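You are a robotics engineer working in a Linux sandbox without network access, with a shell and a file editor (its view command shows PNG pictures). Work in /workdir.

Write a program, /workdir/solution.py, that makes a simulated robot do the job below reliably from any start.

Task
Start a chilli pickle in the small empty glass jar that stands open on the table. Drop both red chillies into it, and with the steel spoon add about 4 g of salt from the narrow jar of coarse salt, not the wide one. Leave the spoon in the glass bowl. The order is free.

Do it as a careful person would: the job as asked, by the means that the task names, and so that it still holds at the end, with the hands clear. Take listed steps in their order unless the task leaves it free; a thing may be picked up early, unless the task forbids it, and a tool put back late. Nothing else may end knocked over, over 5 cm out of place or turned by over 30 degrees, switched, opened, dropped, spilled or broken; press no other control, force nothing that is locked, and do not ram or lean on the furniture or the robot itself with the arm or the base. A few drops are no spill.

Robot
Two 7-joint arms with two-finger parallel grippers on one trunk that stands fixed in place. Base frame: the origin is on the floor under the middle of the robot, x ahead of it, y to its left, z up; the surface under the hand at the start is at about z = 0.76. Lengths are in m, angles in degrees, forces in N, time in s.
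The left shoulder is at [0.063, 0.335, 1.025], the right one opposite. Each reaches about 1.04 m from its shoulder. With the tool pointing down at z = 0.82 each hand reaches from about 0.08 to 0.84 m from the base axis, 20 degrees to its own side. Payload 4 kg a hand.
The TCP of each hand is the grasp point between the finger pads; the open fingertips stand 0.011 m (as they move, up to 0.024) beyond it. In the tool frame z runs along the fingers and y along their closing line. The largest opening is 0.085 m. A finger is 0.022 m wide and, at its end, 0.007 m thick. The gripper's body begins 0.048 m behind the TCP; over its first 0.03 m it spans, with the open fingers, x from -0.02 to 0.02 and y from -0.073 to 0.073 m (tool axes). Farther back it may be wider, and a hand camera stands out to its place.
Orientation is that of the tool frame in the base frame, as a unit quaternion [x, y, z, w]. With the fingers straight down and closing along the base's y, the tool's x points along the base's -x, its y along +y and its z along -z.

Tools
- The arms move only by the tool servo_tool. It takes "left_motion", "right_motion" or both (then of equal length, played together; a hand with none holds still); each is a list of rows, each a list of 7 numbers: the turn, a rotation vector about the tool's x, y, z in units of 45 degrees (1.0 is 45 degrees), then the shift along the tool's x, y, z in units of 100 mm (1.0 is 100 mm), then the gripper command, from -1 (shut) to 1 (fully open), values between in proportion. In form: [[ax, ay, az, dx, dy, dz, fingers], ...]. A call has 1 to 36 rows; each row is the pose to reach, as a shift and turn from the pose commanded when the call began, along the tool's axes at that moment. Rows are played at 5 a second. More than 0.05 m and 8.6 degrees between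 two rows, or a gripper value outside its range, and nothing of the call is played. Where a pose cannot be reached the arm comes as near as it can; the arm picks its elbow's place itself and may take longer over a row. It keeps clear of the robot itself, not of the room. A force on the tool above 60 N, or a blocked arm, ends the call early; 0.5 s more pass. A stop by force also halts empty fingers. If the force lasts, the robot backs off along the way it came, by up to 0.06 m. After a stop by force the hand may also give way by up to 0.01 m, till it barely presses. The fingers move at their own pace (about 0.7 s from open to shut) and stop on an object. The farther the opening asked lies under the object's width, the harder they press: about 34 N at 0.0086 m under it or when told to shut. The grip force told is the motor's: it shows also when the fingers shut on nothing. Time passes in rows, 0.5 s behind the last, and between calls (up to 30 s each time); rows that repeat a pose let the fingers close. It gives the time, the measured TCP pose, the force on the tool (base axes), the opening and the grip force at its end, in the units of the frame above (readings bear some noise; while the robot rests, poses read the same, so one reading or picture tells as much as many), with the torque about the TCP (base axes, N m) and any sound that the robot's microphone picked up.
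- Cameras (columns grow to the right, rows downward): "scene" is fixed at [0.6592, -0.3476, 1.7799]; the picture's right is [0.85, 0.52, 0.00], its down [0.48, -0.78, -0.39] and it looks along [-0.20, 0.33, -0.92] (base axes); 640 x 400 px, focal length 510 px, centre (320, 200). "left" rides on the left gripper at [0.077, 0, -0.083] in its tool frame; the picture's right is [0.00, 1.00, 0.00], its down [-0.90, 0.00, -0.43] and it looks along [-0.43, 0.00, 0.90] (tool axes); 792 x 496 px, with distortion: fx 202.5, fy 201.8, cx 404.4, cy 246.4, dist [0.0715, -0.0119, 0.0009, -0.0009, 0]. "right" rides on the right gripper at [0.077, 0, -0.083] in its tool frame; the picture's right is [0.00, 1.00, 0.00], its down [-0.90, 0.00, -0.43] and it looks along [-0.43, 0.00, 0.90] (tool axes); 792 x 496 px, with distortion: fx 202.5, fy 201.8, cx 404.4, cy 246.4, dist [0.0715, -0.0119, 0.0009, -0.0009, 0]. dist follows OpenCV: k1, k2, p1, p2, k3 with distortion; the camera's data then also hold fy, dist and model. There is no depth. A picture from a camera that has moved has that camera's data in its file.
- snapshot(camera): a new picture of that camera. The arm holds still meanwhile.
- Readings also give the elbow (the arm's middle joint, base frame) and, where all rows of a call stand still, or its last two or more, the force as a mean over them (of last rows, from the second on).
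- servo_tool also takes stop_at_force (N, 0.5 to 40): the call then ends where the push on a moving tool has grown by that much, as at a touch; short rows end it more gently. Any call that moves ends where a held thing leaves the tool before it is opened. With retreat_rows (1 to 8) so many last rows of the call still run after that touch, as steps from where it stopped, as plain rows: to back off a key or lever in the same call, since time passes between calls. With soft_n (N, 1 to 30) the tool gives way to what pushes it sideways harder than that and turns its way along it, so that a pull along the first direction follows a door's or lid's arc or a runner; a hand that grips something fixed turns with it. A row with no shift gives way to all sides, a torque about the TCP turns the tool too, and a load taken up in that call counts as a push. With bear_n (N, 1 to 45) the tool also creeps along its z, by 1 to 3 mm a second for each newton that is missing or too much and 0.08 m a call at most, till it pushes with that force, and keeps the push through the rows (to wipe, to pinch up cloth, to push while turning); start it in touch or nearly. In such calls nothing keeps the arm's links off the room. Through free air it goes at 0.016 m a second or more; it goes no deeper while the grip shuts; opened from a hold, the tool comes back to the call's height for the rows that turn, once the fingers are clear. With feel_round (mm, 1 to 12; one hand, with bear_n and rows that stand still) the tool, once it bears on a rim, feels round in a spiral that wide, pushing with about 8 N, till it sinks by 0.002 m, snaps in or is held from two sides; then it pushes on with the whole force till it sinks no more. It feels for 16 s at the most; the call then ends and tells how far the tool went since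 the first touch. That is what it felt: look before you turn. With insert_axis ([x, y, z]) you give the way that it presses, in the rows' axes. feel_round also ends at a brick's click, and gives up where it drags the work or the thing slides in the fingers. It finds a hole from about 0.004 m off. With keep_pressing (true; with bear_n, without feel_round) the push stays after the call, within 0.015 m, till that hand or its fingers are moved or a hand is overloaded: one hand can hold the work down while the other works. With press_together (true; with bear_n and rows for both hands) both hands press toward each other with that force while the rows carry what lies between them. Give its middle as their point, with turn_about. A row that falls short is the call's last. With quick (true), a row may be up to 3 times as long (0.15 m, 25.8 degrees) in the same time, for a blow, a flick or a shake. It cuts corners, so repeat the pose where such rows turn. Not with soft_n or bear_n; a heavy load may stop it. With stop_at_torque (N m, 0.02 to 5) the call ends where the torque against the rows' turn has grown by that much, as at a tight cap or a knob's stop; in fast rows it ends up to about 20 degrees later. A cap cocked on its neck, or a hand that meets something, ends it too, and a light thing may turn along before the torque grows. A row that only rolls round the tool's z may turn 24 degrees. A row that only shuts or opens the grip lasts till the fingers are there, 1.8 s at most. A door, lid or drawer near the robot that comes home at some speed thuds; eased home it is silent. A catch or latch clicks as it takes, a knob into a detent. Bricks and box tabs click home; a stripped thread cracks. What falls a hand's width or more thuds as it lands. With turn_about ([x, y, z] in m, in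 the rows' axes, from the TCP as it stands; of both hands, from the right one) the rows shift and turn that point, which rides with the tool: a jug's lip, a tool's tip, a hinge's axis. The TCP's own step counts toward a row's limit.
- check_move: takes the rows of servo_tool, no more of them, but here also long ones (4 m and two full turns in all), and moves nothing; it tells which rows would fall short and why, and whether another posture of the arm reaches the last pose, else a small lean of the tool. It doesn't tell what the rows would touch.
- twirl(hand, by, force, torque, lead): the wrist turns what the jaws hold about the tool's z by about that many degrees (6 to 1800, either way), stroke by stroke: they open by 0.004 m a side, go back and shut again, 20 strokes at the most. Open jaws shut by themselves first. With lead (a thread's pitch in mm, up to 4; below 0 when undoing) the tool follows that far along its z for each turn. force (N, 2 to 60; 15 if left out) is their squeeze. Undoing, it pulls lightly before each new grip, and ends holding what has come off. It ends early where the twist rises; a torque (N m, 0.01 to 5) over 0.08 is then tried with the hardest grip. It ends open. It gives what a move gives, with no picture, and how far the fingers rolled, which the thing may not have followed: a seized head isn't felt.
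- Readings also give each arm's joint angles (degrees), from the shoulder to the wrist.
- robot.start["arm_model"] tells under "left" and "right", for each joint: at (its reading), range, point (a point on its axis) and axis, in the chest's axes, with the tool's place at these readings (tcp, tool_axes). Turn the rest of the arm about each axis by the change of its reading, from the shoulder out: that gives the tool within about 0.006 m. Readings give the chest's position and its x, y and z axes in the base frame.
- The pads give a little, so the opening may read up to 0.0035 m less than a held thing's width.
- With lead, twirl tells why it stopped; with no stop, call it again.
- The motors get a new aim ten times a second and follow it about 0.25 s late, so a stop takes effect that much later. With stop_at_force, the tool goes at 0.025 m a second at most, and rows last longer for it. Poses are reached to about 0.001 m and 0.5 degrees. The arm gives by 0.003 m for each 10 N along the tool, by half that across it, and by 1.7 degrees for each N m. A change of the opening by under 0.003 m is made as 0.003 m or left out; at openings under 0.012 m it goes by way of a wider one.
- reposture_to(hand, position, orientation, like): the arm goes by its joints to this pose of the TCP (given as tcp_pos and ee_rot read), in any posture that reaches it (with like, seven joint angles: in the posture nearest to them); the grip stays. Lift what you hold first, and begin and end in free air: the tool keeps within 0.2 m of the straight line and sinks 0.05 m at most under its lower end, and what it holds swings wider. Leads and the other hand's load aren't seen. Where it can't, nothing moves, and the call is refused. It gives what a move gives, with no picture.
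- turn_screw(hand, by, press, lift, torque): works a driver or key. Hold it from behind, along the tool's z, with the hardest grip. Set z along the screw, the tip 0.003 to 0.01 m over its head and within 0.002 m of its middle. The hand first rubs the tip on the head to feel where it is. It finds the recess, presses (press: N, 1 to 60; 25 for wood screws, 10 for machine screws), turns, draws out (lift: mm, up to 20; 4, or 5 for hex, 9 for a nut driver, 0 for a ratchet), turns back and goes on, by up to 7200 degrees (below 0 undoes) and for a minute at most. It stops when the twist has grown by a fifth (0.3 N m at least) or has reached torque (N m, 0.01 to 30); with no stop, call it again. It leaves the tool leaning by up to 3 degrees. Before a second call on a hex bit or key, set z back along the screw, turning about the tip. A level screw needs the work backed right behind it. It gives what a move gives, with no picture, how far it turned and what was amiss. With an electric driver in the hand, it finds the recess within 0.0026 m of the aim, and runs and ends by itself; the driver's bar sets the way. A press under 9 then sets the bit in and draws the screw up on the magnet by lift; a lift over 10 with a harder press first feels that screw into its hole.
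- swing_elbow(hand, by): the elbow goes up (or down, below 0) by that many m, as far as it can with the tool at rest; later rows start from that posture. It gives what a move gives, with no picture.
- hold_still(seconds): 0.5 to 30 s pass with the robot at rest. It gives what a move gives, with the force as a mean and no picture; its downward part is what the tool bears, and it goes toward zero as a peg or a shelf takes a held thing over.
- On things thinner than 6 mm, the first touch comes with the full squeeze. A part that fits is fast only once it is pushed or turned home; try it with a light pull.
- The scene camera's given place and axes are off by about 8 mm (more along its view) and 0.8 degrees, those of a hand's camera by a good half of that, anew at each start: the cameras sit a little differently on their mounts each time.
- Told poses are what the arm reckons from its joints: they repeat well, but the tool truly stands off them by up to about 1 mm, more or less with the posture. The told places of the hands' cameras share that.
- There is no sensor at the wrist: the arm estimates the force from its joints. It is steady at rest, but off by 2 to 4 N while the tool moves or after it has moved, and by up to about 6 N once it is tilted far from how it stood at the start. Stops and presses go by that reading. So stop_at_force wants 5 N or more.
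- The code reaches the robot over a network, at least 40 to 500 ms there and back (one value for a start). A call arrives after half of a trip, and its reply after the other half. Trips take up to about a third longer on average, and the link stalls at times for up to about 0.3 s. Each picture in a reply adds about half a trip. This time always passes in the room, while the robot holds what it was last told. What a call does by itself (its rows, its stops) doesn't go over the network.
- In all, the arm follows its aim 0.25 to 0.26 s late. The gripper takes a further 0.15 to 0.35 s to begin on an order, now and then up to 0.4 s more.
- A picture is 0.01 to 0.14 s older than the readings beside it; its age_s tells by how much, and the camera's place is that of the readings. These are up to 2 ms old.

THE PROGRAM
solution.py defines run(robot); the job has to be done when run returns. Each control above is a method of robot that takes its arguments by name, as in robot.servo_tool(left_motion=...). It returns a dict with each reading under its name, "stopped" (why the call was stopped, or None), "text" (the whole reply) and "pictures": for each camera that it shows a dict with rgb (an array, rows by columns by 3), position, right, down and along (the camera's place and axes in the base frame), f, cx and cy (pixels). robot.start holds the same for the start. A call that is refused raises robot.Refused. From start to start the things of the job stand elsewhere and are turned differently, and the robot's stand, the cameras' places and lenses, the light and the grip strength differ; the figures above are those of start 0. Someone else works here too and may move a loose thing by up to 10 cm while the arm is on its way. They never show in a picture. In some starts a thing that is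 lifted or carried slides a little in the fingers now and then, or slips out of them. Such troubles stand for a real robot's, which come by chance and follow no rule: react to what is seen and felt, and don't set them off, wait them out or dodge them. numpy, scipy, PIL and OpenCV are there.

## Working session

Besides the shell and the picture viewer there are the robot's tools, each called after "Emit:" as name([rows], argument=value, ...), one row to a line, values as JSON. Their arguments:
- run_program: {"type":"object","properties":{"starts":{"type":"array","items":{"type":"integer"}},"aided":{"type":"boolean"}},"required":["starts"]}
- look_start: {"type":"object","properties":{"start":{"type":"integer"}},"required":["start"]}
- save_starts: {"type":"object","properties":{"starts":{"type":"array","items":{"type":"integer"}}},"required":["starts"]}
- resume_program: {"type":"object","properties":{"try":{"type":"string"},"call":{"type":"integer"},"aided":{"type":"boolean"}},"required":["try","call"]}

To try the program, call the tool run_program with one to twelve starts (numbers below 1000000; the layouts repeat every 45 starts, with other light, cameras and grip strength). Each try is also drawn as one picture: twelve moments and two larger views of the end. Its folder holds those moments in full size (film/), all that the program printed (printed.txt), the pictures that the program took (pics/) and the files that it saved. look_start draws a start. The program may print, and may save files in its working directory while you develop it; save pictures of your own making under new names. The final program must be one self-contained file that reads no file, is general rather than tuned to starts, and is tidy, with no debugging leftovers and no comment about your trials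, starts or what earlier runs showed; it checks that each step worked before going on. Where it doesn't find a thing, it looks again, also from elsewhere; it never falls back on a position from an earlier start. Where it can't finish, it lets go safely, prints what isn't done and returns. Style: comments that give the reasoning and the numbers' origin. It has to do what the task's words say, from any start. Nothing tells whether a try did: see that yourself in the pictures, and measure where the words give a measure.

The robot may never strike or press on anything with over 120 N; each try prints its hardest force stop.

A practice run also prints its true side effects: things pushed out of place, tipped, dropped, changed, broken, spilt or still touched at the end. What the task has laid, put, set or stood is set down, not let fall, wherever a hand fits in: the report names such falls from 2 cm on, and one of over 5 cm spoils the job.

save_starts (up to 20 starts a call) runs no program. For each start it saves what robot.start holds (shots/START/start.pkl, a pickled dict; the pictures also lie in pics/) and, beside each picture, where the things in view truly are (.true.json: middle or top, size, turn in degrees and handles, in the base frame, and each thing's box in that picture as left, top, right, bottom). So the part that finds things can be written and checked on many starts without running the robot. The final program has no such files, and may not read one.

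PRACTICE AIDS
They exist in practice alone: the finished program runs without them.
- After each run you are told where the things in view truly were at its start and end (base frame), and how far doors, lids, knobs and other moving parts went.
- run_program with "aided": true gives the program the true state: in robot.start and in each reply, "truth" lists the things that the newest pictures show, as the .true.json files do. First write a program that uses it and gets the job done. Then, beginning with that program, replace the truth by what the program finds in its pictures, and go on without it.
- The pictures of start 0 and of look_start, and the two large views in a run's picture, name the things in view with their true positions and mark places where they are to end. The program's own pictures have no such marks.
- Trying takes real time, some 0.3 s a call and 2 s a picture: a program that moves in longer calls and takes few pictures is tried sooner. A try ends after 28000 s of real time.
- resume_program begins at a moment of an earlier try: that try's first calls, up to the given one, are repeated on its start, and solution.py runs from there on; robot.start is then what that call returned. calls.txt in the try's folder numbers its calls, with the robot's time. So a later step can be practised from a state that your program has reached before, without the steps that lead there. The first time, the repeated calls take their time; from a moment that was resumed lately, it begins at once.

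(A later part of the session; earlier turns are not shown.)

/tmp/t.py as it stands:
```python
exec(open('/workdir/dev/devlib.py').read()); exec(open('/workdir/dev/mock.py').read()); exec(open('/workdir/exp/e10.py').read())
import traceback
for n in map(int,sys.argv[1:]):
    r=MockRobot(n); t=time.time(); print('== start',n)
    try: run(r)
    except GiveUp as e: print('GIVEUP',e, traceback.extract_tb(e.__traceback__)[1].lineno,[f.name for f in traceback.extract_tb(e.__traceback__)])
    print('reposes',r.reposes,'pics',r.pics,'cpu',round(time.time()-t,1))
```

```bash
cd /workdir && sed -n 271,520p src/70_salt.py
```

```text
            self.go("left", over(0.025), step=0.025)
            self.see_held_jar()
            self.go("left", over(0.006), step=0.008)
        self.move("left", over(-0.002), step=0.002 if sure else 0.004, stop_at_force=8)
        DEBUG('   set down', sure, self.now['stopped'], (self.tool('left') @ self.in_hand['left'])[:3, 3] - self.home[:3, 3], self.now['left_contact_force'])
        if np.linalg.norm(self.slide) > 0.005:
            grazing = shifted(self.tool("left"), 0.0015 * UP)
            self.move("left", grazing, shifted(grazing, -self.slide), shifted(self.tool("left"), -self.slide), step=0.012)
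        place = carry(self.tool("left"), self.in_hand["left"][:3, 3])
        self.release("left", 0.085)
        self.note("salt jar", place)
        here = self.aim["left"]
        self.go("left", back(here, 0.055), shifted(back(here, 0.095), 0.065 * UP), step=0.02)
        self.still_there("salt jar", "left")

    # -- scooping

    def station_at(self, x, y, more):
        """Poses of the jar at a place for scooping: upright, tilted but drawn back, and in two steps
        pushed over the spoon. It tilts toward the right hand."""
        middle = np.array([x, y, 1.01])
        forward = azimuth_of(middle - self.arms["left"].shoulder) + more
        upright = pose(middle + 0.06 * UP, axes(UP, heading(forward)))
        tilted = swung(upright, middle, heading(forward), JAR_TILT)
        tilted = swung(tilted, middle, tilted[:3, 2], -JAR_ROLL)
        away = 0.13 * heading(forward + 90)
        return shifted(upright, away), shifted(tilted, away), back(tilted, 0.027), tilted

    def in_jar(self, jar, *keys):
        return [self.holding("right", spoon_in_jar(jar, *key)) for key in keys]

    def scoop_keys(self, jar, depth):
        """The tip slides along the low wall, 4 mm over the glass, and rises out of the heap."""
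        return self.in_jar(jar, (0.045, 0.016, 15), (0.058, 0.0295, 15), (depth, 0.0295, 15),
                           (depth - 0.002, 0.012, 0), (0.068, -0.004, -10), SHOW)

    def shed_keys(self, jar, roll):
        return self.in_jar(jar, (0.068, 0, -5), (0.068, 0, -5, -roll), (0.068, 0, -5), SHOW)

    def work_keys(self, jar):
        return self.in_jar(jar, SHOW) + self.scoop_keys(jar, 0.08) + self.shed_keys(jar, 60)

    def go_to_station(self):
        """The place where both arms move most freely, and that leaves the right one's way to the pickle jar clear."""
        stations = [self.station_at(*at) for at in itertools.product((0.54, 0.62, 0.70), (0.08, 0.16, 0.24), (-15, 0, 15))]
        lane = np.linspace(self.arms["right"].shoulder, self.places["empty jar"])[:, :2]
        costs = 50 * np.maximum(0, 0.2 - cKDTree(lane).query([jars[DRAWN_BACK][:2, 3] for jars in stations])[0])
        for hand, options in (("left", [[self.holding("left", jar) for jar in jars] for jars in stations]),
                              ("right", [self.work_keys(jars[-1]) for jars in stations])):
            paths = [route([self.aim[hand]] + keys, 0.04, 12) for keys in options]
            postures = self.arms[hand].follow(np.tile(self.joints(hand), (len(paths), 1)), paths)
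            costs += self.costs(hand, *postures, self.opening(hand), HANDS)
        DEBUG('   stations', np.sort(costs)[:6].round(1), stations[np.argmin(costs)][-1][:3, 3].round(2), round(azimuth_of(stations[np.argmin(costs)][0][:3, 0])))
        if costs.min() >= 100:
            raise GiveUp("the two hands have no place to work together")
        self.station = stations[np.argmin(costs)]
        self.go("left", *[self.holding("left", jar) for jar in self.station[:2]], swing=6)

    def spoon_to_station(self):
        """With salt on the spoon the arm cannot change its posture, so that has to suit the way on to the
        pickle jar, too. It is changed at the hand's resting place, well clear of the other hand."""
        keys, dumps = self.work_keys(self.station[-1]), self.dump_options(self.places["empty jar"])
        onward = [keys + dumps[index][1][:2] for _, index, _ in self.rank("right", dumps, skip=("empty jar",))[:6]]
        for plans in ([keys], onward):
            if not any(self.can("right", plan) for plan in plans):
                options = [(0, [REST["right"] @ BY_THE_FACES] + plan) for plan in plans]
                if plans is onward and not (options and self.rank("right", options)):
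                    return
                self.go_best("right", options)
            if gap(self.aim["right"], keys[0])[0] > 0.0005:
                self.go("right", keys[0])
                self.raise_elbow("right")

    def bring_spoon(self):
        """The spoon waits where the jar's mouth will come. The jar stops just short of it, where the left
        camera sees the spoon's point. Returns whether the spoon still lies well in the hand."""
        self.spoon_to_station()
        self.move_jar(JUST_SHORT)
        if not self.see_held_spoon(self.picture("left")):
            return False
        self.go("right", *self.in_jar(self.station[-1], SHOW))
        self.move_jar(OVER_SPOON)
        return True

    def weigh_by_eye(self, heaped):
        picture = self.picture("left")
        self.see_held_spoon(picture)
        grams = salt_on_spoon(picture, self.tool("right") @ self.in_hand["right"], heaped)
        DEBUG('   LOAD', heaped, round(grams, 2), self.now['time_s'])
        return grams

    def fill_spoon(self, least, most):
        """Scoops deeper while there is too little, and tips some back while there is too much. A spoon
        rolled by 42 degrees keeps about 3 g, at 54 next to nothing."""
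        jar, aim = self.station[-1], (least + most) / 2 if most < 2 else 0.85 * most
        load, roll = self.weigh_by_eye(False), 0
        for remaining in range(10)[::-1]:
            if load < least and remaining > 1:
                depth = float(np.clip(self.heap + (aim - load / 2) / GRAMS_PER_DEPTH, 0.061, 0.081))
                keys = self.scoop_keys(jar, depth)
                way = route([self.aim["right"]] + keys[:2], 0.012, 6) + route(keys[1:5], 0.006, 5) + line(*keys[4:], 0.012)
                if not self.play("right", way):
                    self.feel("right", False)
                    self.go("right", *keys[3:], step=0.006, swing=5)
                before, load, roll = load, self.weigh_by_eye(True), 0
                self.heap = depth - (load - before / 2) / GRAMS_PER_DEPTH + 0.001 * (load < before + 0.1)
                DEBUG('   scooped', round(depth, 4), 'heap', round(self.heap, 4))
            elif load > most:
                roll = max(roll + 3, np.interp(aim, (0.4, 1.5, 3.0, 4.0), (51, 47, 42, 38))) if remaining else 70
                self.go("right", *self.shed_keys(jar, roll), step=0.017, swing=7.5)
                load = self.weigh_by_eye(False)
                DEBUG('   shed', roll)
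            else:
                break
        self.on_spoon = load

    # -- into the pickle jar

    def dump_options(self, rim):
        """The spoon first tips its point up, so that the salt rolls back to its middle. Then it goes down into
        the jar as it tips forward, its point 7 mm from the far wall and its handle 4 mm over the near rim: the
        grains slide off 30 to 60 mm deep. From the rim's height they would hit the floor hard enough to jolt
        the jar along. Rows: the tip's place ahead of, left of and over the mouth's middle; dip; roll."""
        found = []
        toward = azimuth_of(rim - self.arms["right"].shoulder)
        for more, steep, lifted in itertools.product(range(-15, 76, 15), (52, 44, 36), (-16, -6, 5)):
            half, full = (0.003 - 0.0605 * np.tan(np.radians(dip)) for dip in (15 + steep / 2, steep))
            rows = ((0.06, 0.03, 0.125 - 0.003 * lifted, lifted, 0), (0.06, 0.03, 0.11, 5, 0), (0.022, 0, 0.013, 7, 0),
                    (0.024, 0, -0.005, 15, 0), (0.025, 0, -0.018, 23, 0), (0.029, 0, -0.032, 30, 0),
                    (0.030, 0, half, 15 + steep / 2, 0), (0.030, 0, full, steep, 0),
                    (0.025, 0, full + 0.015, steep, -35), (0.023, 0, full + 0.018, steep, -70), (0.018, 0, 0.03, steep, -70))
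            level = axes(UP, heading(toward + more))
            keys = [spoon_at(rim + level @ place, toward + more, dip, roll) for *place, dip, roll in rows]
            found.append((abs(more - 40) / 25 + (52 - steep) / 3 + (lifted + 16) / 3, [self.holding("right", key) for key in keys]))
        return found

    def empty_spoon(self):
        index, _ = self.come_to("right", "empty jar", self.dump_options, closer=1, skip=("empty jar",),
                                steady=True, step=0.025, swing=5)
        _, _, over, *inside, out = self.dump_options(self.places["empty jar"])[index][1]
        self.go("right", *line(self.aim["right"], over, 0.02), *route([over] + inside, 0.022, 8.2), *line(inside[-1], out, 0.02), swing=8.3)
        load, self.on_spoon = self.on_spoon, 0.0
        self.salt, self.spooned = self.salt + load, self.spooned + load
        self.count_salt()
        DEBUG('   SALT load %.2f spooned %.2f total %.2f' % (load, self.spooned, self.salt), self.now['time_s'])

    def bring_salt(self):
        """Where the left hand bars the way to the pickle jar, it has to be freed before it can step aside."""
        try:
            self.empty_spoon()
        except GiveUp:
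            self.return_salt_jar()
            raise

    def top_views(self, rim):
        """Poses from which the right camera sees the jar's whole floor through its mouth, past the fingers."""
        toward = azimuth_of(rim - self.arms["right"].shoulder)
        mount = inverse(self.pictures[1].tool) @ self.pictures[1].place()
        found = []
        for more, (dip, roll), side, z in itertools.product(range(-30, 61, 15), ((33, 62), (42, 70)), (-1, 1), (1.0, 1.04, 1.09)):
            R = axes(heading(toward + more, dip), UP) @ turn([0, 0, 1], side * roll)
            eye = np.array([*rim[:2], z]) - 0.012 * heading(toward + more)
            found.append((abs(more - 20) / 30 + (z - 1) * 60, [pose(eye - R @ mount[:3, 3], R)]))
        return found

    def look_into_jar(self, views):
        """A picture of the pickle jar's floor and the jar's place, or () where the camera cannot be brought
        over it. From more than 22 mm off its axis the neck hides part of the floor."""
        for _ in range(3):
            try:
                self.go_best("right", views(self.places["empty jar"]), steady=True)
            except GiveUp:
                break
            TAG('count')
            picture = self.view("right")
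            place, score = find_vessel([picture], "empty jar", self.places["empty jar"], 0.04)
            DEBUG('   top view', place.round(4), round(score, 2), TRUTH('empty jar'))
            if score < 0.35:
                self.find_again("empty jar", "right")
                continue
            self.note("empty jar", place)
            if np.linalg.norm((picture.eye - place)[:2]) < 0.022:
                return picture, place
        return ()

    def count_salt(self):
        """Corrects the estimate by a count in the jar, seen just as its bare floor was if that can be. The count
        is twice as exact as the guess on the spoon, less so where the jar has shifted to other cloth. It is never
        let stray far from that guess, so that one which misses grains cannot go on asking for more."""
        if not self.bare:
            return
        bare, stood = self.bare
        seen = self.look_into_jar(lambda rim: [(-20, [shifted(bare.tool, rim - stood)])] + self.top_views(rim))
        if seen:
            picture, rim = seen
            alike = np.interp(gap(picture.tool, bare.tool)[0], (0.01, 0.03), (1, 0))
            counted = np.average([salt_by_change(picture, bare, rim), salt_by_colour(picture, rim)], weights=[1.5 * alike, 1])
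            DEBUG('   counted %.2f alike %.2f (change %.2f colour %.2f)' % (counted, alike, salt_by_change(picture, bare, rim), salt_by_colour(picture, rim)))
            self.salt += (0.6 + 0.2 * alike) * (counted - self.salt)
            self.salt = float(np.clip(self.salt, 0.7 * self.spooned, 1.5 * self.spooned))

    def add_salt(self):
        """Salt can't be taken out again, and the amount on the spoon is known less well than that in the
        jar. So the first spoonful is a little short, and smaller ones make up for what is counted."""
        self.place("empty jar"), self.place("salt jar")
        for _ in range(40):
            self.part_hands()
            missing = SALT_WANTED - self.salt
            if missing < 0.4:
                return
            if not self.held["right"]:
                self.return_salt_jar()
                self.take_spoon()
                if not self.show_spoon():
                    self.lay_spoon_down()
            elif self.on_spoon:
                self.bring_salt()
            elif not self.held["left"]:
                self.rest("right")
                self.take_salt_jar()
            elif not self.jar_sits_well():
                self.return_salt_jar()
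            elif not self.station:
                self.go_to_station()
            elif self.bare is None:
                self.bare = self.look_into_jar(self.top_views)
            elif self.bring_spoon():
                self.fill_spoon(0.65 * missing if missing > 2.5 else max(missing - 0.35, 0.15), 0.9 * missing + 0.25)
            else:
                self.return_salt_jar()
                self.lay_spoon_down()
        raise GiveUp("only about %.1f g are in the jar" % self.salt)

    def return_salt_jar(self):
        if self.held["left"] == "salt jar":
            self.part_hands()
            self.rest("right")
            self.put_salt_jar_back()
            self.rise("left")

    def return_spoon(self):
        if self.held["right"] == "spoon":
            self.lay_spoon_down()
        if self.spoon is None:
            self.look_for_spoon()
```

```bash
cd /workdir && cat src/80_chillies.py src/90_run.py dev/debug.py exp/none.py
```

```text
# ---------------------------------------------------------------- the chillies

POD_BALLS = [(x, 0, 0, 0.008) for x in (-0.05, -0.035, -0.02, 0.02, 0.035, 0.05)]     # the stalk may be at either end
FINGERTIP = 0.024           # beyond the TCP, with the fingers nearly shut
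# Twist, pitch and lean of a pinch: the usual ones reach 0.85 m from the shoulder, the stretched ones 0.98 m.
# Twisted by 40 degrees, a pod still lies 3 mm clear of each finger, and turns into line as they shut.
PINCHES = (list(itertools.product((0, 180), (0, 15, 28, 40), (0, -15, 15))),
           list(itertools.product((0, 22, -22, 40, -40, 180, 158, -158, 140, -140), (40, 52, 62), (0, -15, 15))))


def pinch(pod, twist, pitch, lean):
    """The fingertips either side of a lying pod, their lowest corner 0.5 mm over the table. The tool
    stands upright with its x along the pod, or is pitched along it and leant across it to reach further."""
    R = axes(-UP, turn(UP, twist) @ pod[:3, 0]) @ turn([0, 1, 0], pitch) @ turn([1, 0, 0], lean)
    height = TABLE + 0.0005 - FINGERTIP * R[2, 2] + 0.011 * abs(R[2, 0]) + 0.012 * abs(R[2, 1])
    across = -0.008 * min(1, pitch / 20)
    along = (pod[2, 3] - height - across * R[2, 0]) / R[2, 2]
    return pose(pod[:3, 3] - R @ [across, 0, along], R)


def pinched(pod, way):
    """The pod's pose in the hand."""
    return inverse(pinch(pod, *way)) @ pod @ pose(rotation=turn(UP, way[0]))


def pinch_keys(grip):
    """From 0.11 m back the whole pod shows beyond the fingers."""
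    return [back(grip, 0.11), back(grip, 0.022), grip, shifted(back(grip, 0.06), 0.07 * UP)]


class Job(Salter):
    def __init__(self, robot):
        super().__init__(robot)
        self.pods = []              # last known poses of the red chillies on the table
        self.pods_in = 0
        self.red = 0.0              # area of red that has shown in the jar

    def look_around(self):
        self.survey()
        self.pods = find_chillies(self.pictures, Grid.around(*WORKTOP, 0.002))[:2]
        if "glass bowl" in self.places:
            self.see_spoon(self.pictures)

    def chillies_outside(self, pictures, grid):
        """A pod that is in the jar shows through the glass, so the jar is blanked out."""
        x, y, _ = self.place("empty jar")
        for picture in pictures:
            picture.cover = picture.cover + [(x, y, z, 0.046) for z in (0.78, 0.81, 0.84)]
        return find_chillies(pictures, grid)

    def search_chillies(self):
        for hand in HANDS:
            self.rise(hand)
        pictures = []
        for views, side in ((NEAR_VIEWS, 0.6), (VIEWS, 0.6), (MORE_VIEWS, 0.9)):
            pictures += self.look_from(views)
            self.pods = self.chillies_outside(pictures, Grid((0.12, -side), (1.32, side), 0.002))[:2 - self.pods_in]
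            if self.pods:
                return
        raise GiveUp("no further red chilli is to be seen")

    def drop_options(self, hand, rim, in_hand):
        """The hand lies nearly level, so that the pod hangs into the mouth. Its lower end, up to 58 mm from
        the fingers, leans back toward the hand and stays 9 mm inside the glass; the fingers keep 7 mm over it.
        Right over the jar the hand hides it, so it comes by a place beside it."""
        pitch = abs(dip_of(UP * in_hand[2, 0] + heading(0) * abs(in_hand[0, 0])))
        toward, side = azimuth_of(rim - self.arms[hand].shoulder), 1 if hand == "left" else -1
        found = []
        for more, dip in itertools.product(range(-75, 76, 15), (-5, 5, 15, 25, 33)):
            if 5 <= dip + pitch <= 46:
                ahead = max(0, 0.058 * np.sin(np.radians(dip + pitch)) - 0.022)
                height = max(0.006, 0.019 + in_hand[0, 3] - (0.0315 + ahead) * np.tan(np.radians(dip)))
                R = axes(heading(toward + more, dip), UP)
                drop = pose(rim + ahead * heading(toward + more) + height * UP - R @ in_hand[:3, 3], R)
                over = shifted(drop, 0.062 * UP)
                beside = shifted(over, 0.012 * UP - 0.05 * heading(toward + more) + side * 0.065 * heading(toward + more + 90))
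                found.append((abs(more) / 30 + abs(dip + pitch - 25) / 5, [beside, over, drop, shifted(back(drop, 0.04), 0.08 * UP)]))
        return found

    def drop_cost(self, hand, in_hand):
        options = self.drop_options(hand, self.place("empty jar"), in_hand)
        drops = options and self.rank(hand, options, 0.01, HANDS + ("empty jar",))
        return drops[0][0] if drops else 1000

    def plan_pinch(self, pod):
        """The best hand for that pod and its ways of pinching it as (penalty, way), or None."""
        self.room.open_up(pod[:3, 3], 0.14)
        for ways in PINCHES:
            options = [(abs(wrap(2 * way[0])) / 6 + way[1] / 2 + abs(way[2]), pinch_keys(pinch(pod, *way))) for way in ways]
            plans = []
            for hand in HANDS:
                ranked = not self.held[hand] and self.rank(hand, options, 0.036, HANDS)
                if ranked:
                    best, far = ways[ranked[0][1]], np.linalg.norm(pod[:3, 3] - self.arms[hand].shoulder)
                    plans.append((ranked[0][0] + 20 * far + self.drop_cost(hand, pinched(pod, best)), hand,
                                  [(penalty, way) for (penalty, _), way in zip(options, ways) if way[1] <= best[1]]))
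            DEBUG('   pinch plans', [(round(p[0], 1), p[1]) for p in plans])
            if plans:
                return min(plans, key=lambda plan: plan[0])[1:]

    def pick_chilli(self, hand, ways):
        """Takes the first of the known pods. Where that turns out to lie elsewhere, it only notes where."""
        pod = self.pods.pop(0)
        self.rise(hand)
        self.rest(OTHER[hand])
        index = self.go_best(hand, [(penalty, pinch_keys(pinch(pod, *way))) for penalty, way in ways], opening=0.036)
        TAG('pod')
        seen = self.chillies_outside([self.view(hand)], Grid.around(pod[:3, 3], 0.17, 0.001))
        seen = [p for p in seen if all(gap(p, known)[0] > 0.025 for known in self.pods)]
        DEBUG('   pod', pod[:3, 3].round(4), [p[:3, 3].round(4) for p in seen], ways[index], TRUTH('chilli'))
        if not seen:
            return
        seen = min(seen, key=lambda p: gap(p, pod)[0])
        if seen[:3, 0] @ pod[:3, 0] < 0:
            seen = seen @ pose(rotation=turn(UP, 180))
        if gap(seen, pod)[0] > 0.02 or gap(seen, pod)[1] > 20:
            return self.pods.insert(0, seen)
        _, near, grip, up = pinch_keys(pinch(seen, *ways[index][1]))
        self.go(hand, near, step=0.025)
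        self.move(hand, grip, step=0.005, stop_at_force=12)
        try:
            self.grasp(hand, "chilli", (0.003, 0.015), pinched(seen, ways[index][1]), POD_BALLS)
            self.go(hand, up, step=0.02)
        except Slipped:
            self.pods.insert(0, seen)       # it lies about where it was; the next look tells where
            raise

    def drop_chilli(self, hand):
        def options(rim):
            return self.drop_options(hand, rim, self.in_hand[hand])

        self.rise(hand)
        index, _ = self.come_to(hand, "empty jar", options, closer=2, skip=("empty jar",))
        *_, drop, away = options(self.places["empty jar"])[index][1]
        self.go(hand, drop)
        self.release(hand, 0.028)
        self.bare = ()              # under a pod no salt can be counted
        self.go(hand, away, step=0.02)
        self.fingers(hand, 0.085)
        self.pods_in += self.chilli_went_in(hand)

    def chilli_went_in(self, hand):
        """More red shows in the jar: a pod adds 200 square mm or more. One pod can hide the other, so the
        hand looks from up to three places; then it is enough that no pod lies beside the jar."""
        start, before = self.aim[hand], self.red
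        for aside in (0, 0.05, -0.05):
            spot = start @ pose((0, aside, 0))
            if aside and self.can(hand, [spot]):
                self.go(hand, spot)
            TAG('dropped')
            picture = self.still_there("empty jar", hand)
            if not picture:
                self.find_again("empty jar", hand)
                picture = self.view(hand)
            self.red = max(self.red, red_in_jar(picture, self.places["empty jar"]))
            DEBUG('   dropped', round(self.red * 1e6), TRUTH('chilli'))
            if self.red > before + 0.00012:
                return True
            for pod in self.chillies_outside([picture], Grid.around(self.places["empty jar"], 0.17, 0.001)):
                if all(gap(pod, known)[0] > 0.025 for known in self.pods):
                    self.pods.append(pod)
                    return False
        return before > 0.00012

    def lay_down(self, hand):
        """On free cloth in the middle: a pod, so that the other hand can take it, and anything else
        that could not be put where it belongs."""
        name = self.held[hand]
        self.rise(hand)
        points = self.room.grid.points(TABLE)
        free = self.room.cloth.copy()
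        for x, y, radius, _ in [*self.room.glass.values(), *[(*pod[:2, 3], 0.05, 0) for pod in self.pods]]:
            free &= np.hypot(points[..., 0] - x, points[..., 1] - y) > radius
        room = np.minimum(ndimage.distance_transform_edt(free) * self.room.grid.step, 0.1)
        spot = self.room.grid.at(peak(room - 0.1 * np.hypot(points[..., 0] - 0.5, points[..., 1]))[0], TABLE)
        rests = [spoon_at(spot + 0.08 * heading(azimuth) + 0.006 * UP, azimuth, 17) if name == "spoon" else
                 pose(spot + (POD_RADIUS + 0.001 if name == "chilli" else JAR_HEIGHT) * UP, axes(UP, heading(azimuth)))
                 for azimuth in range(0, 360, 20)]
        options = [(0, [shifted(grip, 0.13 * UP), shifted(grip, 0.02 * UP), grip, shifted(back(grip, 0.07), 0.05 * UP)])
                   for rest in rests for grip in [self.holding(hand, rest)]]
        index = self.go_best(hand, options, steady=name == "salt jar")
        _, near, down, away = options[index][1]
        self.go(hand, near, step=0.025)
        self.move(hand, down, step=0.005, stop_at_force=10)
        self.release(hand, min(self.width[hand] + 0.022, 0.085))
        if name == "chilli":
            self.pods.insert(0, rests[index])
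        self.go(hand, away, step=0.025)

    def add_chillies(self):
        out_of_reach = 0
        for _ in range(20):
            hand = next((h for h in HANDS if self.held[h] == "chilli"), None)
            if self.pods_in == 2:
                return
            if hand and self.drop_cost(hand, self.in_hand[hand]) < 1000:
                self.drop_chilli(hand)
            elif hand:
                self.lay_down(hand)
            elif not self.pods:
                self.search_chillies()
            elif plan := self.plan_pinch(self.pods[0]):
                self.pick_chilli(*plan)
            elif (out_of_reach := out_of_reach + 1) < len(self.pods) + 1:
                self.pods.append(self.pods.pop(0))
            else:
                raise GiveUp("%d out of reach" % len(self.pods))
        raise GiveUp("only %d got into the jar" % self.pods_in)

    def let_go(self):
        """Whatever has gone wrong, nothing stays in the hands and they end clear of the things."""
        self.part_hands()
        if self.held["left"] and self.station:
            self.move_jar(UPRIGHT)
            self.station = None
        for hand in HANDS:
            if self.held[hand]:
                self.lay_down(hand)
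            self.rise(hand)


def run(robot):
    """The salt goes in first, while the jar's floor is bare and the grains on it can be counted. Where
    a step fails, the others are still done, and then it and those after it get a second turn."""
    job = Job(robot)
    preparation = [("look over the table", job.look_around), ("stand the pickle jar on clean cloth", job.clear_footing)]
    steps = [("add the salt", job.add_salt),
             ("put the salt jar back", job.return_salt_jar),
             ("leave the spoon in the glass bowl", job.return_spoon),
             ("keep the pickle jar still", job.stop_creeping),
             ("drop both red chillies in", job.add_chillies),
             ("leave the salt jar in its place", lambda: job.mind("salt jar")),
             ("leave the pickle jar in its place", lambda: job.mind("empty jar"))]

    def attempt(steps):
        failed = {}
        for text, step in steps:
            try:
                job.insist(step)
            except GiveUp as reason:
                failed[text] = reason
            DEBUG('STEP', text, job.now['time_s'], failed.get(text))
        return failed

    attempt(preparation)
    failed = attempt(steps)
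    failed = attempt(itertools.dropwhile(lambda step: step[0] not in failed, steps))
    for text, reason in {**failed, **attempt([("clear the hands", job.let_go)])}.items():
        print("Not done: %s (%s)." % (text, reason))
    print("In the jar: about %.1f g of salt and %d red chillies." % (job.salt, job.pods_in))

import pickle as _pickle
_last = {}
def DEBUG(*a):
    np.set_printoptions(suppress=True, linewidth=200)
    with open('log.txt', 'a') as f: print(*a, file=f)
def TRUTH(name):
    return [t['centre'] for t in _last.get('truth') or [] if t['name'] == name]
def _picture(self, camera, reply=None, _plain=Hands.picture):
    import sys
    reply = reply or self.robot.snapshot(camera=camera)
    p = _plain(self, camera, reply); _last['truth'] = reply.get('truth'); n = _last['n'] = _last.get('n', -1) + 1
    chain = []; f = sys._getframe(1)
    while f and len(chain) < 4: chain.append(f.f_code.co_name); f = f.f_back
    meta = dict(name=camera, told=p.told, mount=p.mount.copy(), opening=p.opening, tools={h: self.tool(h) for h in HANDS}, in_hand=dict(getattr(self, 'in_hand', {})),
                load=dict(self.load), places=dict(getattr(self, 'places', {})), truth=_last['truth'], chain=chain, tag=_last.pop('tag', ''), time=self.now['time_s'])
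    _last.setdefault('metas', []).append(meta)
    with open('metas.pkl', 'wb') as f: _pickle.dump(_last['metas'], f)
    DEBUG('      pic', n, camera, self.now['time_s'], meta['tag'], chain[:3])
    return p
Hands.picture = _picture
def TAG(t): _last['tag'] = t
class _Logged:
    def __init__(s, robot, hands): s.r, s.h, s.start, s.Refused = robot, hands, robot.start, robot.Refused
    def __getattr__(s, name):
        def call(**k):
            import sys
            r = getattr(s.r, name)(**k)
            if name != 'snapshot':
                hs = [h for h in HANDS if h + '_motion' in k or k.get('hand') == h] or HANDS
                chain = []; f = sys._getframe(1)
                while f and len(chain) < 6: chain.append(f.f_code.co_name); f = f.f_back
                with open('moves.txt', 'a') as f:
                    print(r['time_s'], name, [c for c in chain if c not in ('play', 'move', 'go')][:3], *[(h, len(k.get(h + '_motion', [])), r[h + '_tcp_pos'], np.round(r[h + '_joint angles']).astype(int).tolist(), r[h + '_gripper_width'], r[h + '_contact_force']) for h in hs],
                          r['stopped'], [l for l in r['text'].split('\n') if not l.startswith(('left_', 'right_', 'time_s', 'chest', 'truth'))], file=f)
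            return r
        return call
def _init(self, robot, _plain=Hands.__init__): _plain(self, _Logged(robot, self))
Hands.__init__ = _init
```

```bash
cd /workdir && cp -r src src_pre_tidy && grep -n '.\{121,\}' src/*.py | grep -v DEBUG
```

```text
src/20_camera.py:54:        side = np.array([[0, -44], [0.75 * half - 3, -42], [0.75 * half - 3, tip - 19], [half - 4, tip], [half + 9, tip],
src/20_camera.py:57:        shapes = [carry(self.tool, np.column_stack([np.full(len(side), 11), side * [sign, 1]]) / 1000) for sign in (-1, 1)]
src/30_arms.py:248:            fixed = np.vstack([fixed, self.arms[other].balls(self.joints(other), self.opening(other), self.load[other])])
src/30_arms.py:334:        first, like = arm.follow(np.array([self.joints(hand), goal]), [line(self.aim[hand], raised), line(target, high)])[0][:, -1]
src/40_seeing.py:6:RIMS = {"empty jar": (0.0344, 0.878, 0.040), "salt jar": (0.0305, 0.8835, 0.0375), "glass bowl": (0.0638, 0.8114, 0.065)}
src/40_seeing.py:49:    outside, inside = (np.abs(np.hypot(*np.ogrid[-n:n + 1, -n:n + 1]) * grid.step - radius - more) < 0.0015 for more in (0.012, -0.008))
src/40_seeing.py:128:    within = cv2.fillConvexPoly(np.zeros(picture.rgb.shape[:2], np.uint8), cv2.convexHull(np.int32(picture.project(outline))), 1)
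src/45_spoon.py:6:SPOON = np.array([[0, 0, 0], [2, 3, 0], [5, 4.5, 0], [10, 5.7, 0], [18, 6.5, 0], [35, 6.5, 0], [70, 5.8, 0], [85, 4.2, 0],
src/45_spoon.py:38:        inner, outer = (p.sample(feature, (edge + d * out) @ poses[:, :3, :3].transpose(0, 2, 1) + poses[:, None, :3, 3])
src/45_spoon.py:63:    rim = np.array([bowl[0], bowl[1], 0.8157]) + RIMS["glass bowl"][0] * heading(x[:, 0], 0 * slope).T + np.outer(x[:, 3], UP)
src/45_spoon.py:108:    best, fit = max((climb(score, start, [0.001, 0.0003, 0.0015, 0.7, 0.4]) for start in (rough, usual)), key=lambda found: found[1])
src/48_salt.py:90:        layers.append(np.ma.array([dot, p.sample(redness(p), points), light / np.median(light[seen])], mask=[~seen] * 3))
src/60_job.py:63:            if self.held[h] and (self.opening(h) < 0.35 * self.width[h] or h == hand and "left the tool" in (self.stop or "")):
src/60_job.py:98:            short = self.arms[hand].follow(np.tile(self.joints(hand), (3, 1)), [line(here, end) for end in ends])[1].max(1)
src/60_job.py:105:            self.go_best(hand, [(0, [REST[hand] @ BY_THE_FACES if self.held[hand] == "spoon" else REST[hand]])], 0.085, make_room)
src/60_job.py:129:            options = [(100 * more, [pose(position + more * UP, axes(heading(azimuth, dip), UP))]) for more in (0, 0.05)]
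src/60_job.py:181:                close = self.look_from([(hand, place - 0.22 * heading(toward + more, 40), toward + more, 40) for more in (-25, 25)])
src/60_job.py:182:                place, score = find_vessel(close if len(close) == 2 else close + self.pictures, name, place, 0.11, self.places.values())
src/60_job.py:225:        patch = np.vstack([circle(last, radius, n=12) for radius in (0.04, 0.09, 0.13)]) - (spots - picture.tool[:3, 3])[:, None]
src/65_keeping.py:29:            for more, (dip, short) in itertools.product(range(-45, 46, 15), ((55, 0), (45, 0.01), (35, 0.04), (25, 0.08))):
src/65_keeping.py:53:                found.append((abs(more) / 30 + (50 - dip) / 5, [shifted(back(grip, 0.03), 0.07 * UP), shifted(grip, 0.02 * UP), grip,
src/65_keeping.py:65:        self.grasp(hand, name, 2 * RIMS[name][0] + np.array([-0.007, 0.008]), inverse(grip) @ pose(self.places[name]), [])
src/65_keeping.py:81:        effort = self.costs(hand, *self.arms[hand].follow(np.tile(self.joints(hand), (len(ways), 1)), ways), self.opening(hand), (name,))
src/65_keeping.py:82:        walls = [circle((x, y, 0), radius + 0.015)[:, :2] for other, (x, y, radius, _) in self.room.glass.items() if other != name]
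src/65_keeping.py:83:        room, shift = cKDTree(np.vstack([things, *walls, home + 1])).query(spots)[0], np.linalg.norm(spots - home, axis=1)
src/65_keeping.py:85:        free = (effort < 100) & (room > FOOT) & (stretch < max(0.93, stretch[np.argmin(shift)] + 0.003)) | (shift < 0.001)
src/65_keeping.py:86:        return spots[free], (shift + 3 * np.maximum(0, 0.052 - room) + np.interp(stretch, (0.93, 0.95, 1.05), (0, 0.01, 0.4)))[free]
src/65_keeping.py:118:                self.move(hand, shifted(self.aim[hand], (grip[2, 3] - 0.001 - self.aim[hand][2, 3]) * UP), step=0.004, stop_at_force=8)
src/65_keeping.py:121:            self.go(hand, shifted(self.aim[hand], 0.025 * UP), shifted(back(self.aim[hand], 0.03), 0.09 * UP), step=0.025)
src/70_salt.py:91:            view = shifted(back(grip, 0.08), 0.02 * UP - 0.07 * heading(outward) * (side > 0))     # the bowl clear of the fingers
src/70_salt.py:92:            return [view, back(grip, 0.06), grip, *arc, shifted(arc[-1], -0.0115 * UP), shifted(back(arc[-1], 0.05), 0.04 * UP)]
src/70_salt.py:131:                whole = [(costs[by] + abs(by + more) / 90, by + more) for by in good for more in (0, -360 * np.sign(by))]
src/70_salt.py:164:        return all([self.see_held_spoon(picture) for picture in self.look_from([("left", (0.60, 0.04, 1.07), -10, 45)])])
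src/70_salt.py:171:            rests = leaning(bowl, np.array([[toward + more, 0, SPOON_OVERHANG + 0.004, 0.001] for more in range(-45, 46, 15)]))
src/70_salt.py:173:            return [(abs(k - 3), [shifted(back(grip, 0.01), 0.09 * UP), shifted(grip, 0.015 * UP), grip, back(grip, 0.055),
src/70_salt.py:205:                grip = pose([*rim[:2], TABLE + 0.052] - short * heading(toward + more), axes(heading(toward + more, dip), UP))
src/70_salt.py:209:                              [shifted(back(grip, 0.095), (0.015 + rise) * UP), shifted(back(grip, 0.055), rise / 2 * UP),
src/70_salt.py:210:                               grip, drawn, shifted(drawn, 0.14 * UP), *[jar @ held for jar in self.station_at(0.62, 0.18, 0)]]))
src/70_salt.py:217:        jar, self.home = (pose([*where["salt jar"][:2], TABLE + JAR_HEIGHT], axes(UP, grip[:3, 2])) for where in (self.places, self.homes))
src/70_salt.py:243:        return int(np.argmin([np.dot(gap(self.aim["left"], self.holding("left", jar)), (1, 0.003)) for jar in self.station]))
src/70_salt.py:278:            self.move("left", grazing, shifted(grazing, -self.slide), shifted(self.tool("left"), -self.slide), step=0.012)
src/70_salt.py:315:        stations = [self.station_at(*at) for at in itertools.product((0.54, 0.62, 0.70), (0.08, 0.16, 0.24), (-15, 0, 15))]
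src/70_salt.py:371:                way = route([self.aim["right"]] + keys[:2], 0.012, 6) + route(keys[1:5], 0.006, 5) + line(*keys[4:], 0.012)
src/70_salt.py:401:                    (0.025, 0, full + 0.015, steep, -35), (0.023, 0, full + 0.018, steep, -70), (0.018, 0, 0.03, steep, -70))
src/70_salt.py:404:            found.append((abs(more - 40) / 25 + (52 - steep) / 3 + (lifted + 16) / 3, [self.holding("right", key) for key in keys]))
src/70_salt.py:411:        self.go("right", *line(self.aim["right"], over, 0.02), *route([over] + inside, 0.022, 8.2), *line(inside[-1], out, 0.02), swing=8.3)
src/70_salt.py:430:        for more, (dip, roll), side, z in itertools.product(range(-30, 61, 15), ((33, 62), (42, 70)), (-1, 1), (1.0, 1.04, 1.09)):
src/70_salt.py:467:            counted = np.average([salt_by_change(picture, bare, rim), salt_by_colour(picture, rim)], weights=[1.5 * alike, 1])
src/80_chillies.py:78:                beside = shifted(over, 0.012 * UP - 0.05 * heading(toward + more) + side * 0.065 * heading(toward + more + 90))
src/80_chillies.py:79:                found.append((abs(more) / 30 + abs(dip + pitch - 25) / 5, [beside, over, drop, shifted(back(drop, 0.04), 0.08 * UP)]))
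src/80_chillies.py:91:            options = [(abs(wrap(2 * way[0])) / 6 + way[1] / 2 + abs(way[2]), pinch_keys(pinch(pod, *way))) for way in ways]
```

```bash
cd /workdir && cat dev/t.py | head -60; (Q=1 timeout 500 python3 dev/t.py exp/none.py 1 4 6 > /tmp/mock_before.txt 2>&1; tail -20 /tmp/mock_before.txt)
```

```text
import sys
exec(open('/workdir/dev/devlib.py').read()); exec(open('/workdir/dev/mock.py').read()); exec(open(sys.argv[1]).read())
import traceback
if os.environ.get('Q'): DEBUG=lambda *a:print(*a) if a[0]=='STEP' and os.environ['Q']=='2' else None
if os.environ.get('V'):
    _p=Hands.play
    def _play(self,hand,path,*a,**k):
        r=_p(self,hand,path,*a,**k); T=self.tool(hand)
        print('     play',hand,len(path),T[:3,3].round(2),round(azimuth_of(T[:3,2])),round(dip_of(T[:3,2])),np.degrees(self.joints(hand)).round().astype(int).tolist(),[f.name for f in traceback.extract_stack()][2:5]); return r
    Hands.play=_play
for n in map(int,sys.argv[2:]):
    r=ROBOT=MockRobot(n); t=time.time(); print('== start',n)
    try: run(r)
    except GiveUp as e: print('GIVEUP',e, traceback.extract_tb(e.__traceback__)[1].lineno,[f.name for f in traceback.extract_tb(e.__traceback__)])
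    print('t',r.t.__round__(),'reposes',r.reposes,'pics',r.pics,'cpu',round(time.time()-t,1))
== start 1
In the jar: about 4.0 g of salt and 2 red chillies.
t 308 reposes 0 pics 65 cpu 7.8
== start 4
In the jar: about 4.0 g of salt and 2 red chillies.
t 313 reposes 1 pics 59 cpu 8.1
== start 6
In the jar: about 4.0 g of salt and 2 red chillies.
t 310 reposes 0 pics 59 cpu 9.3
```

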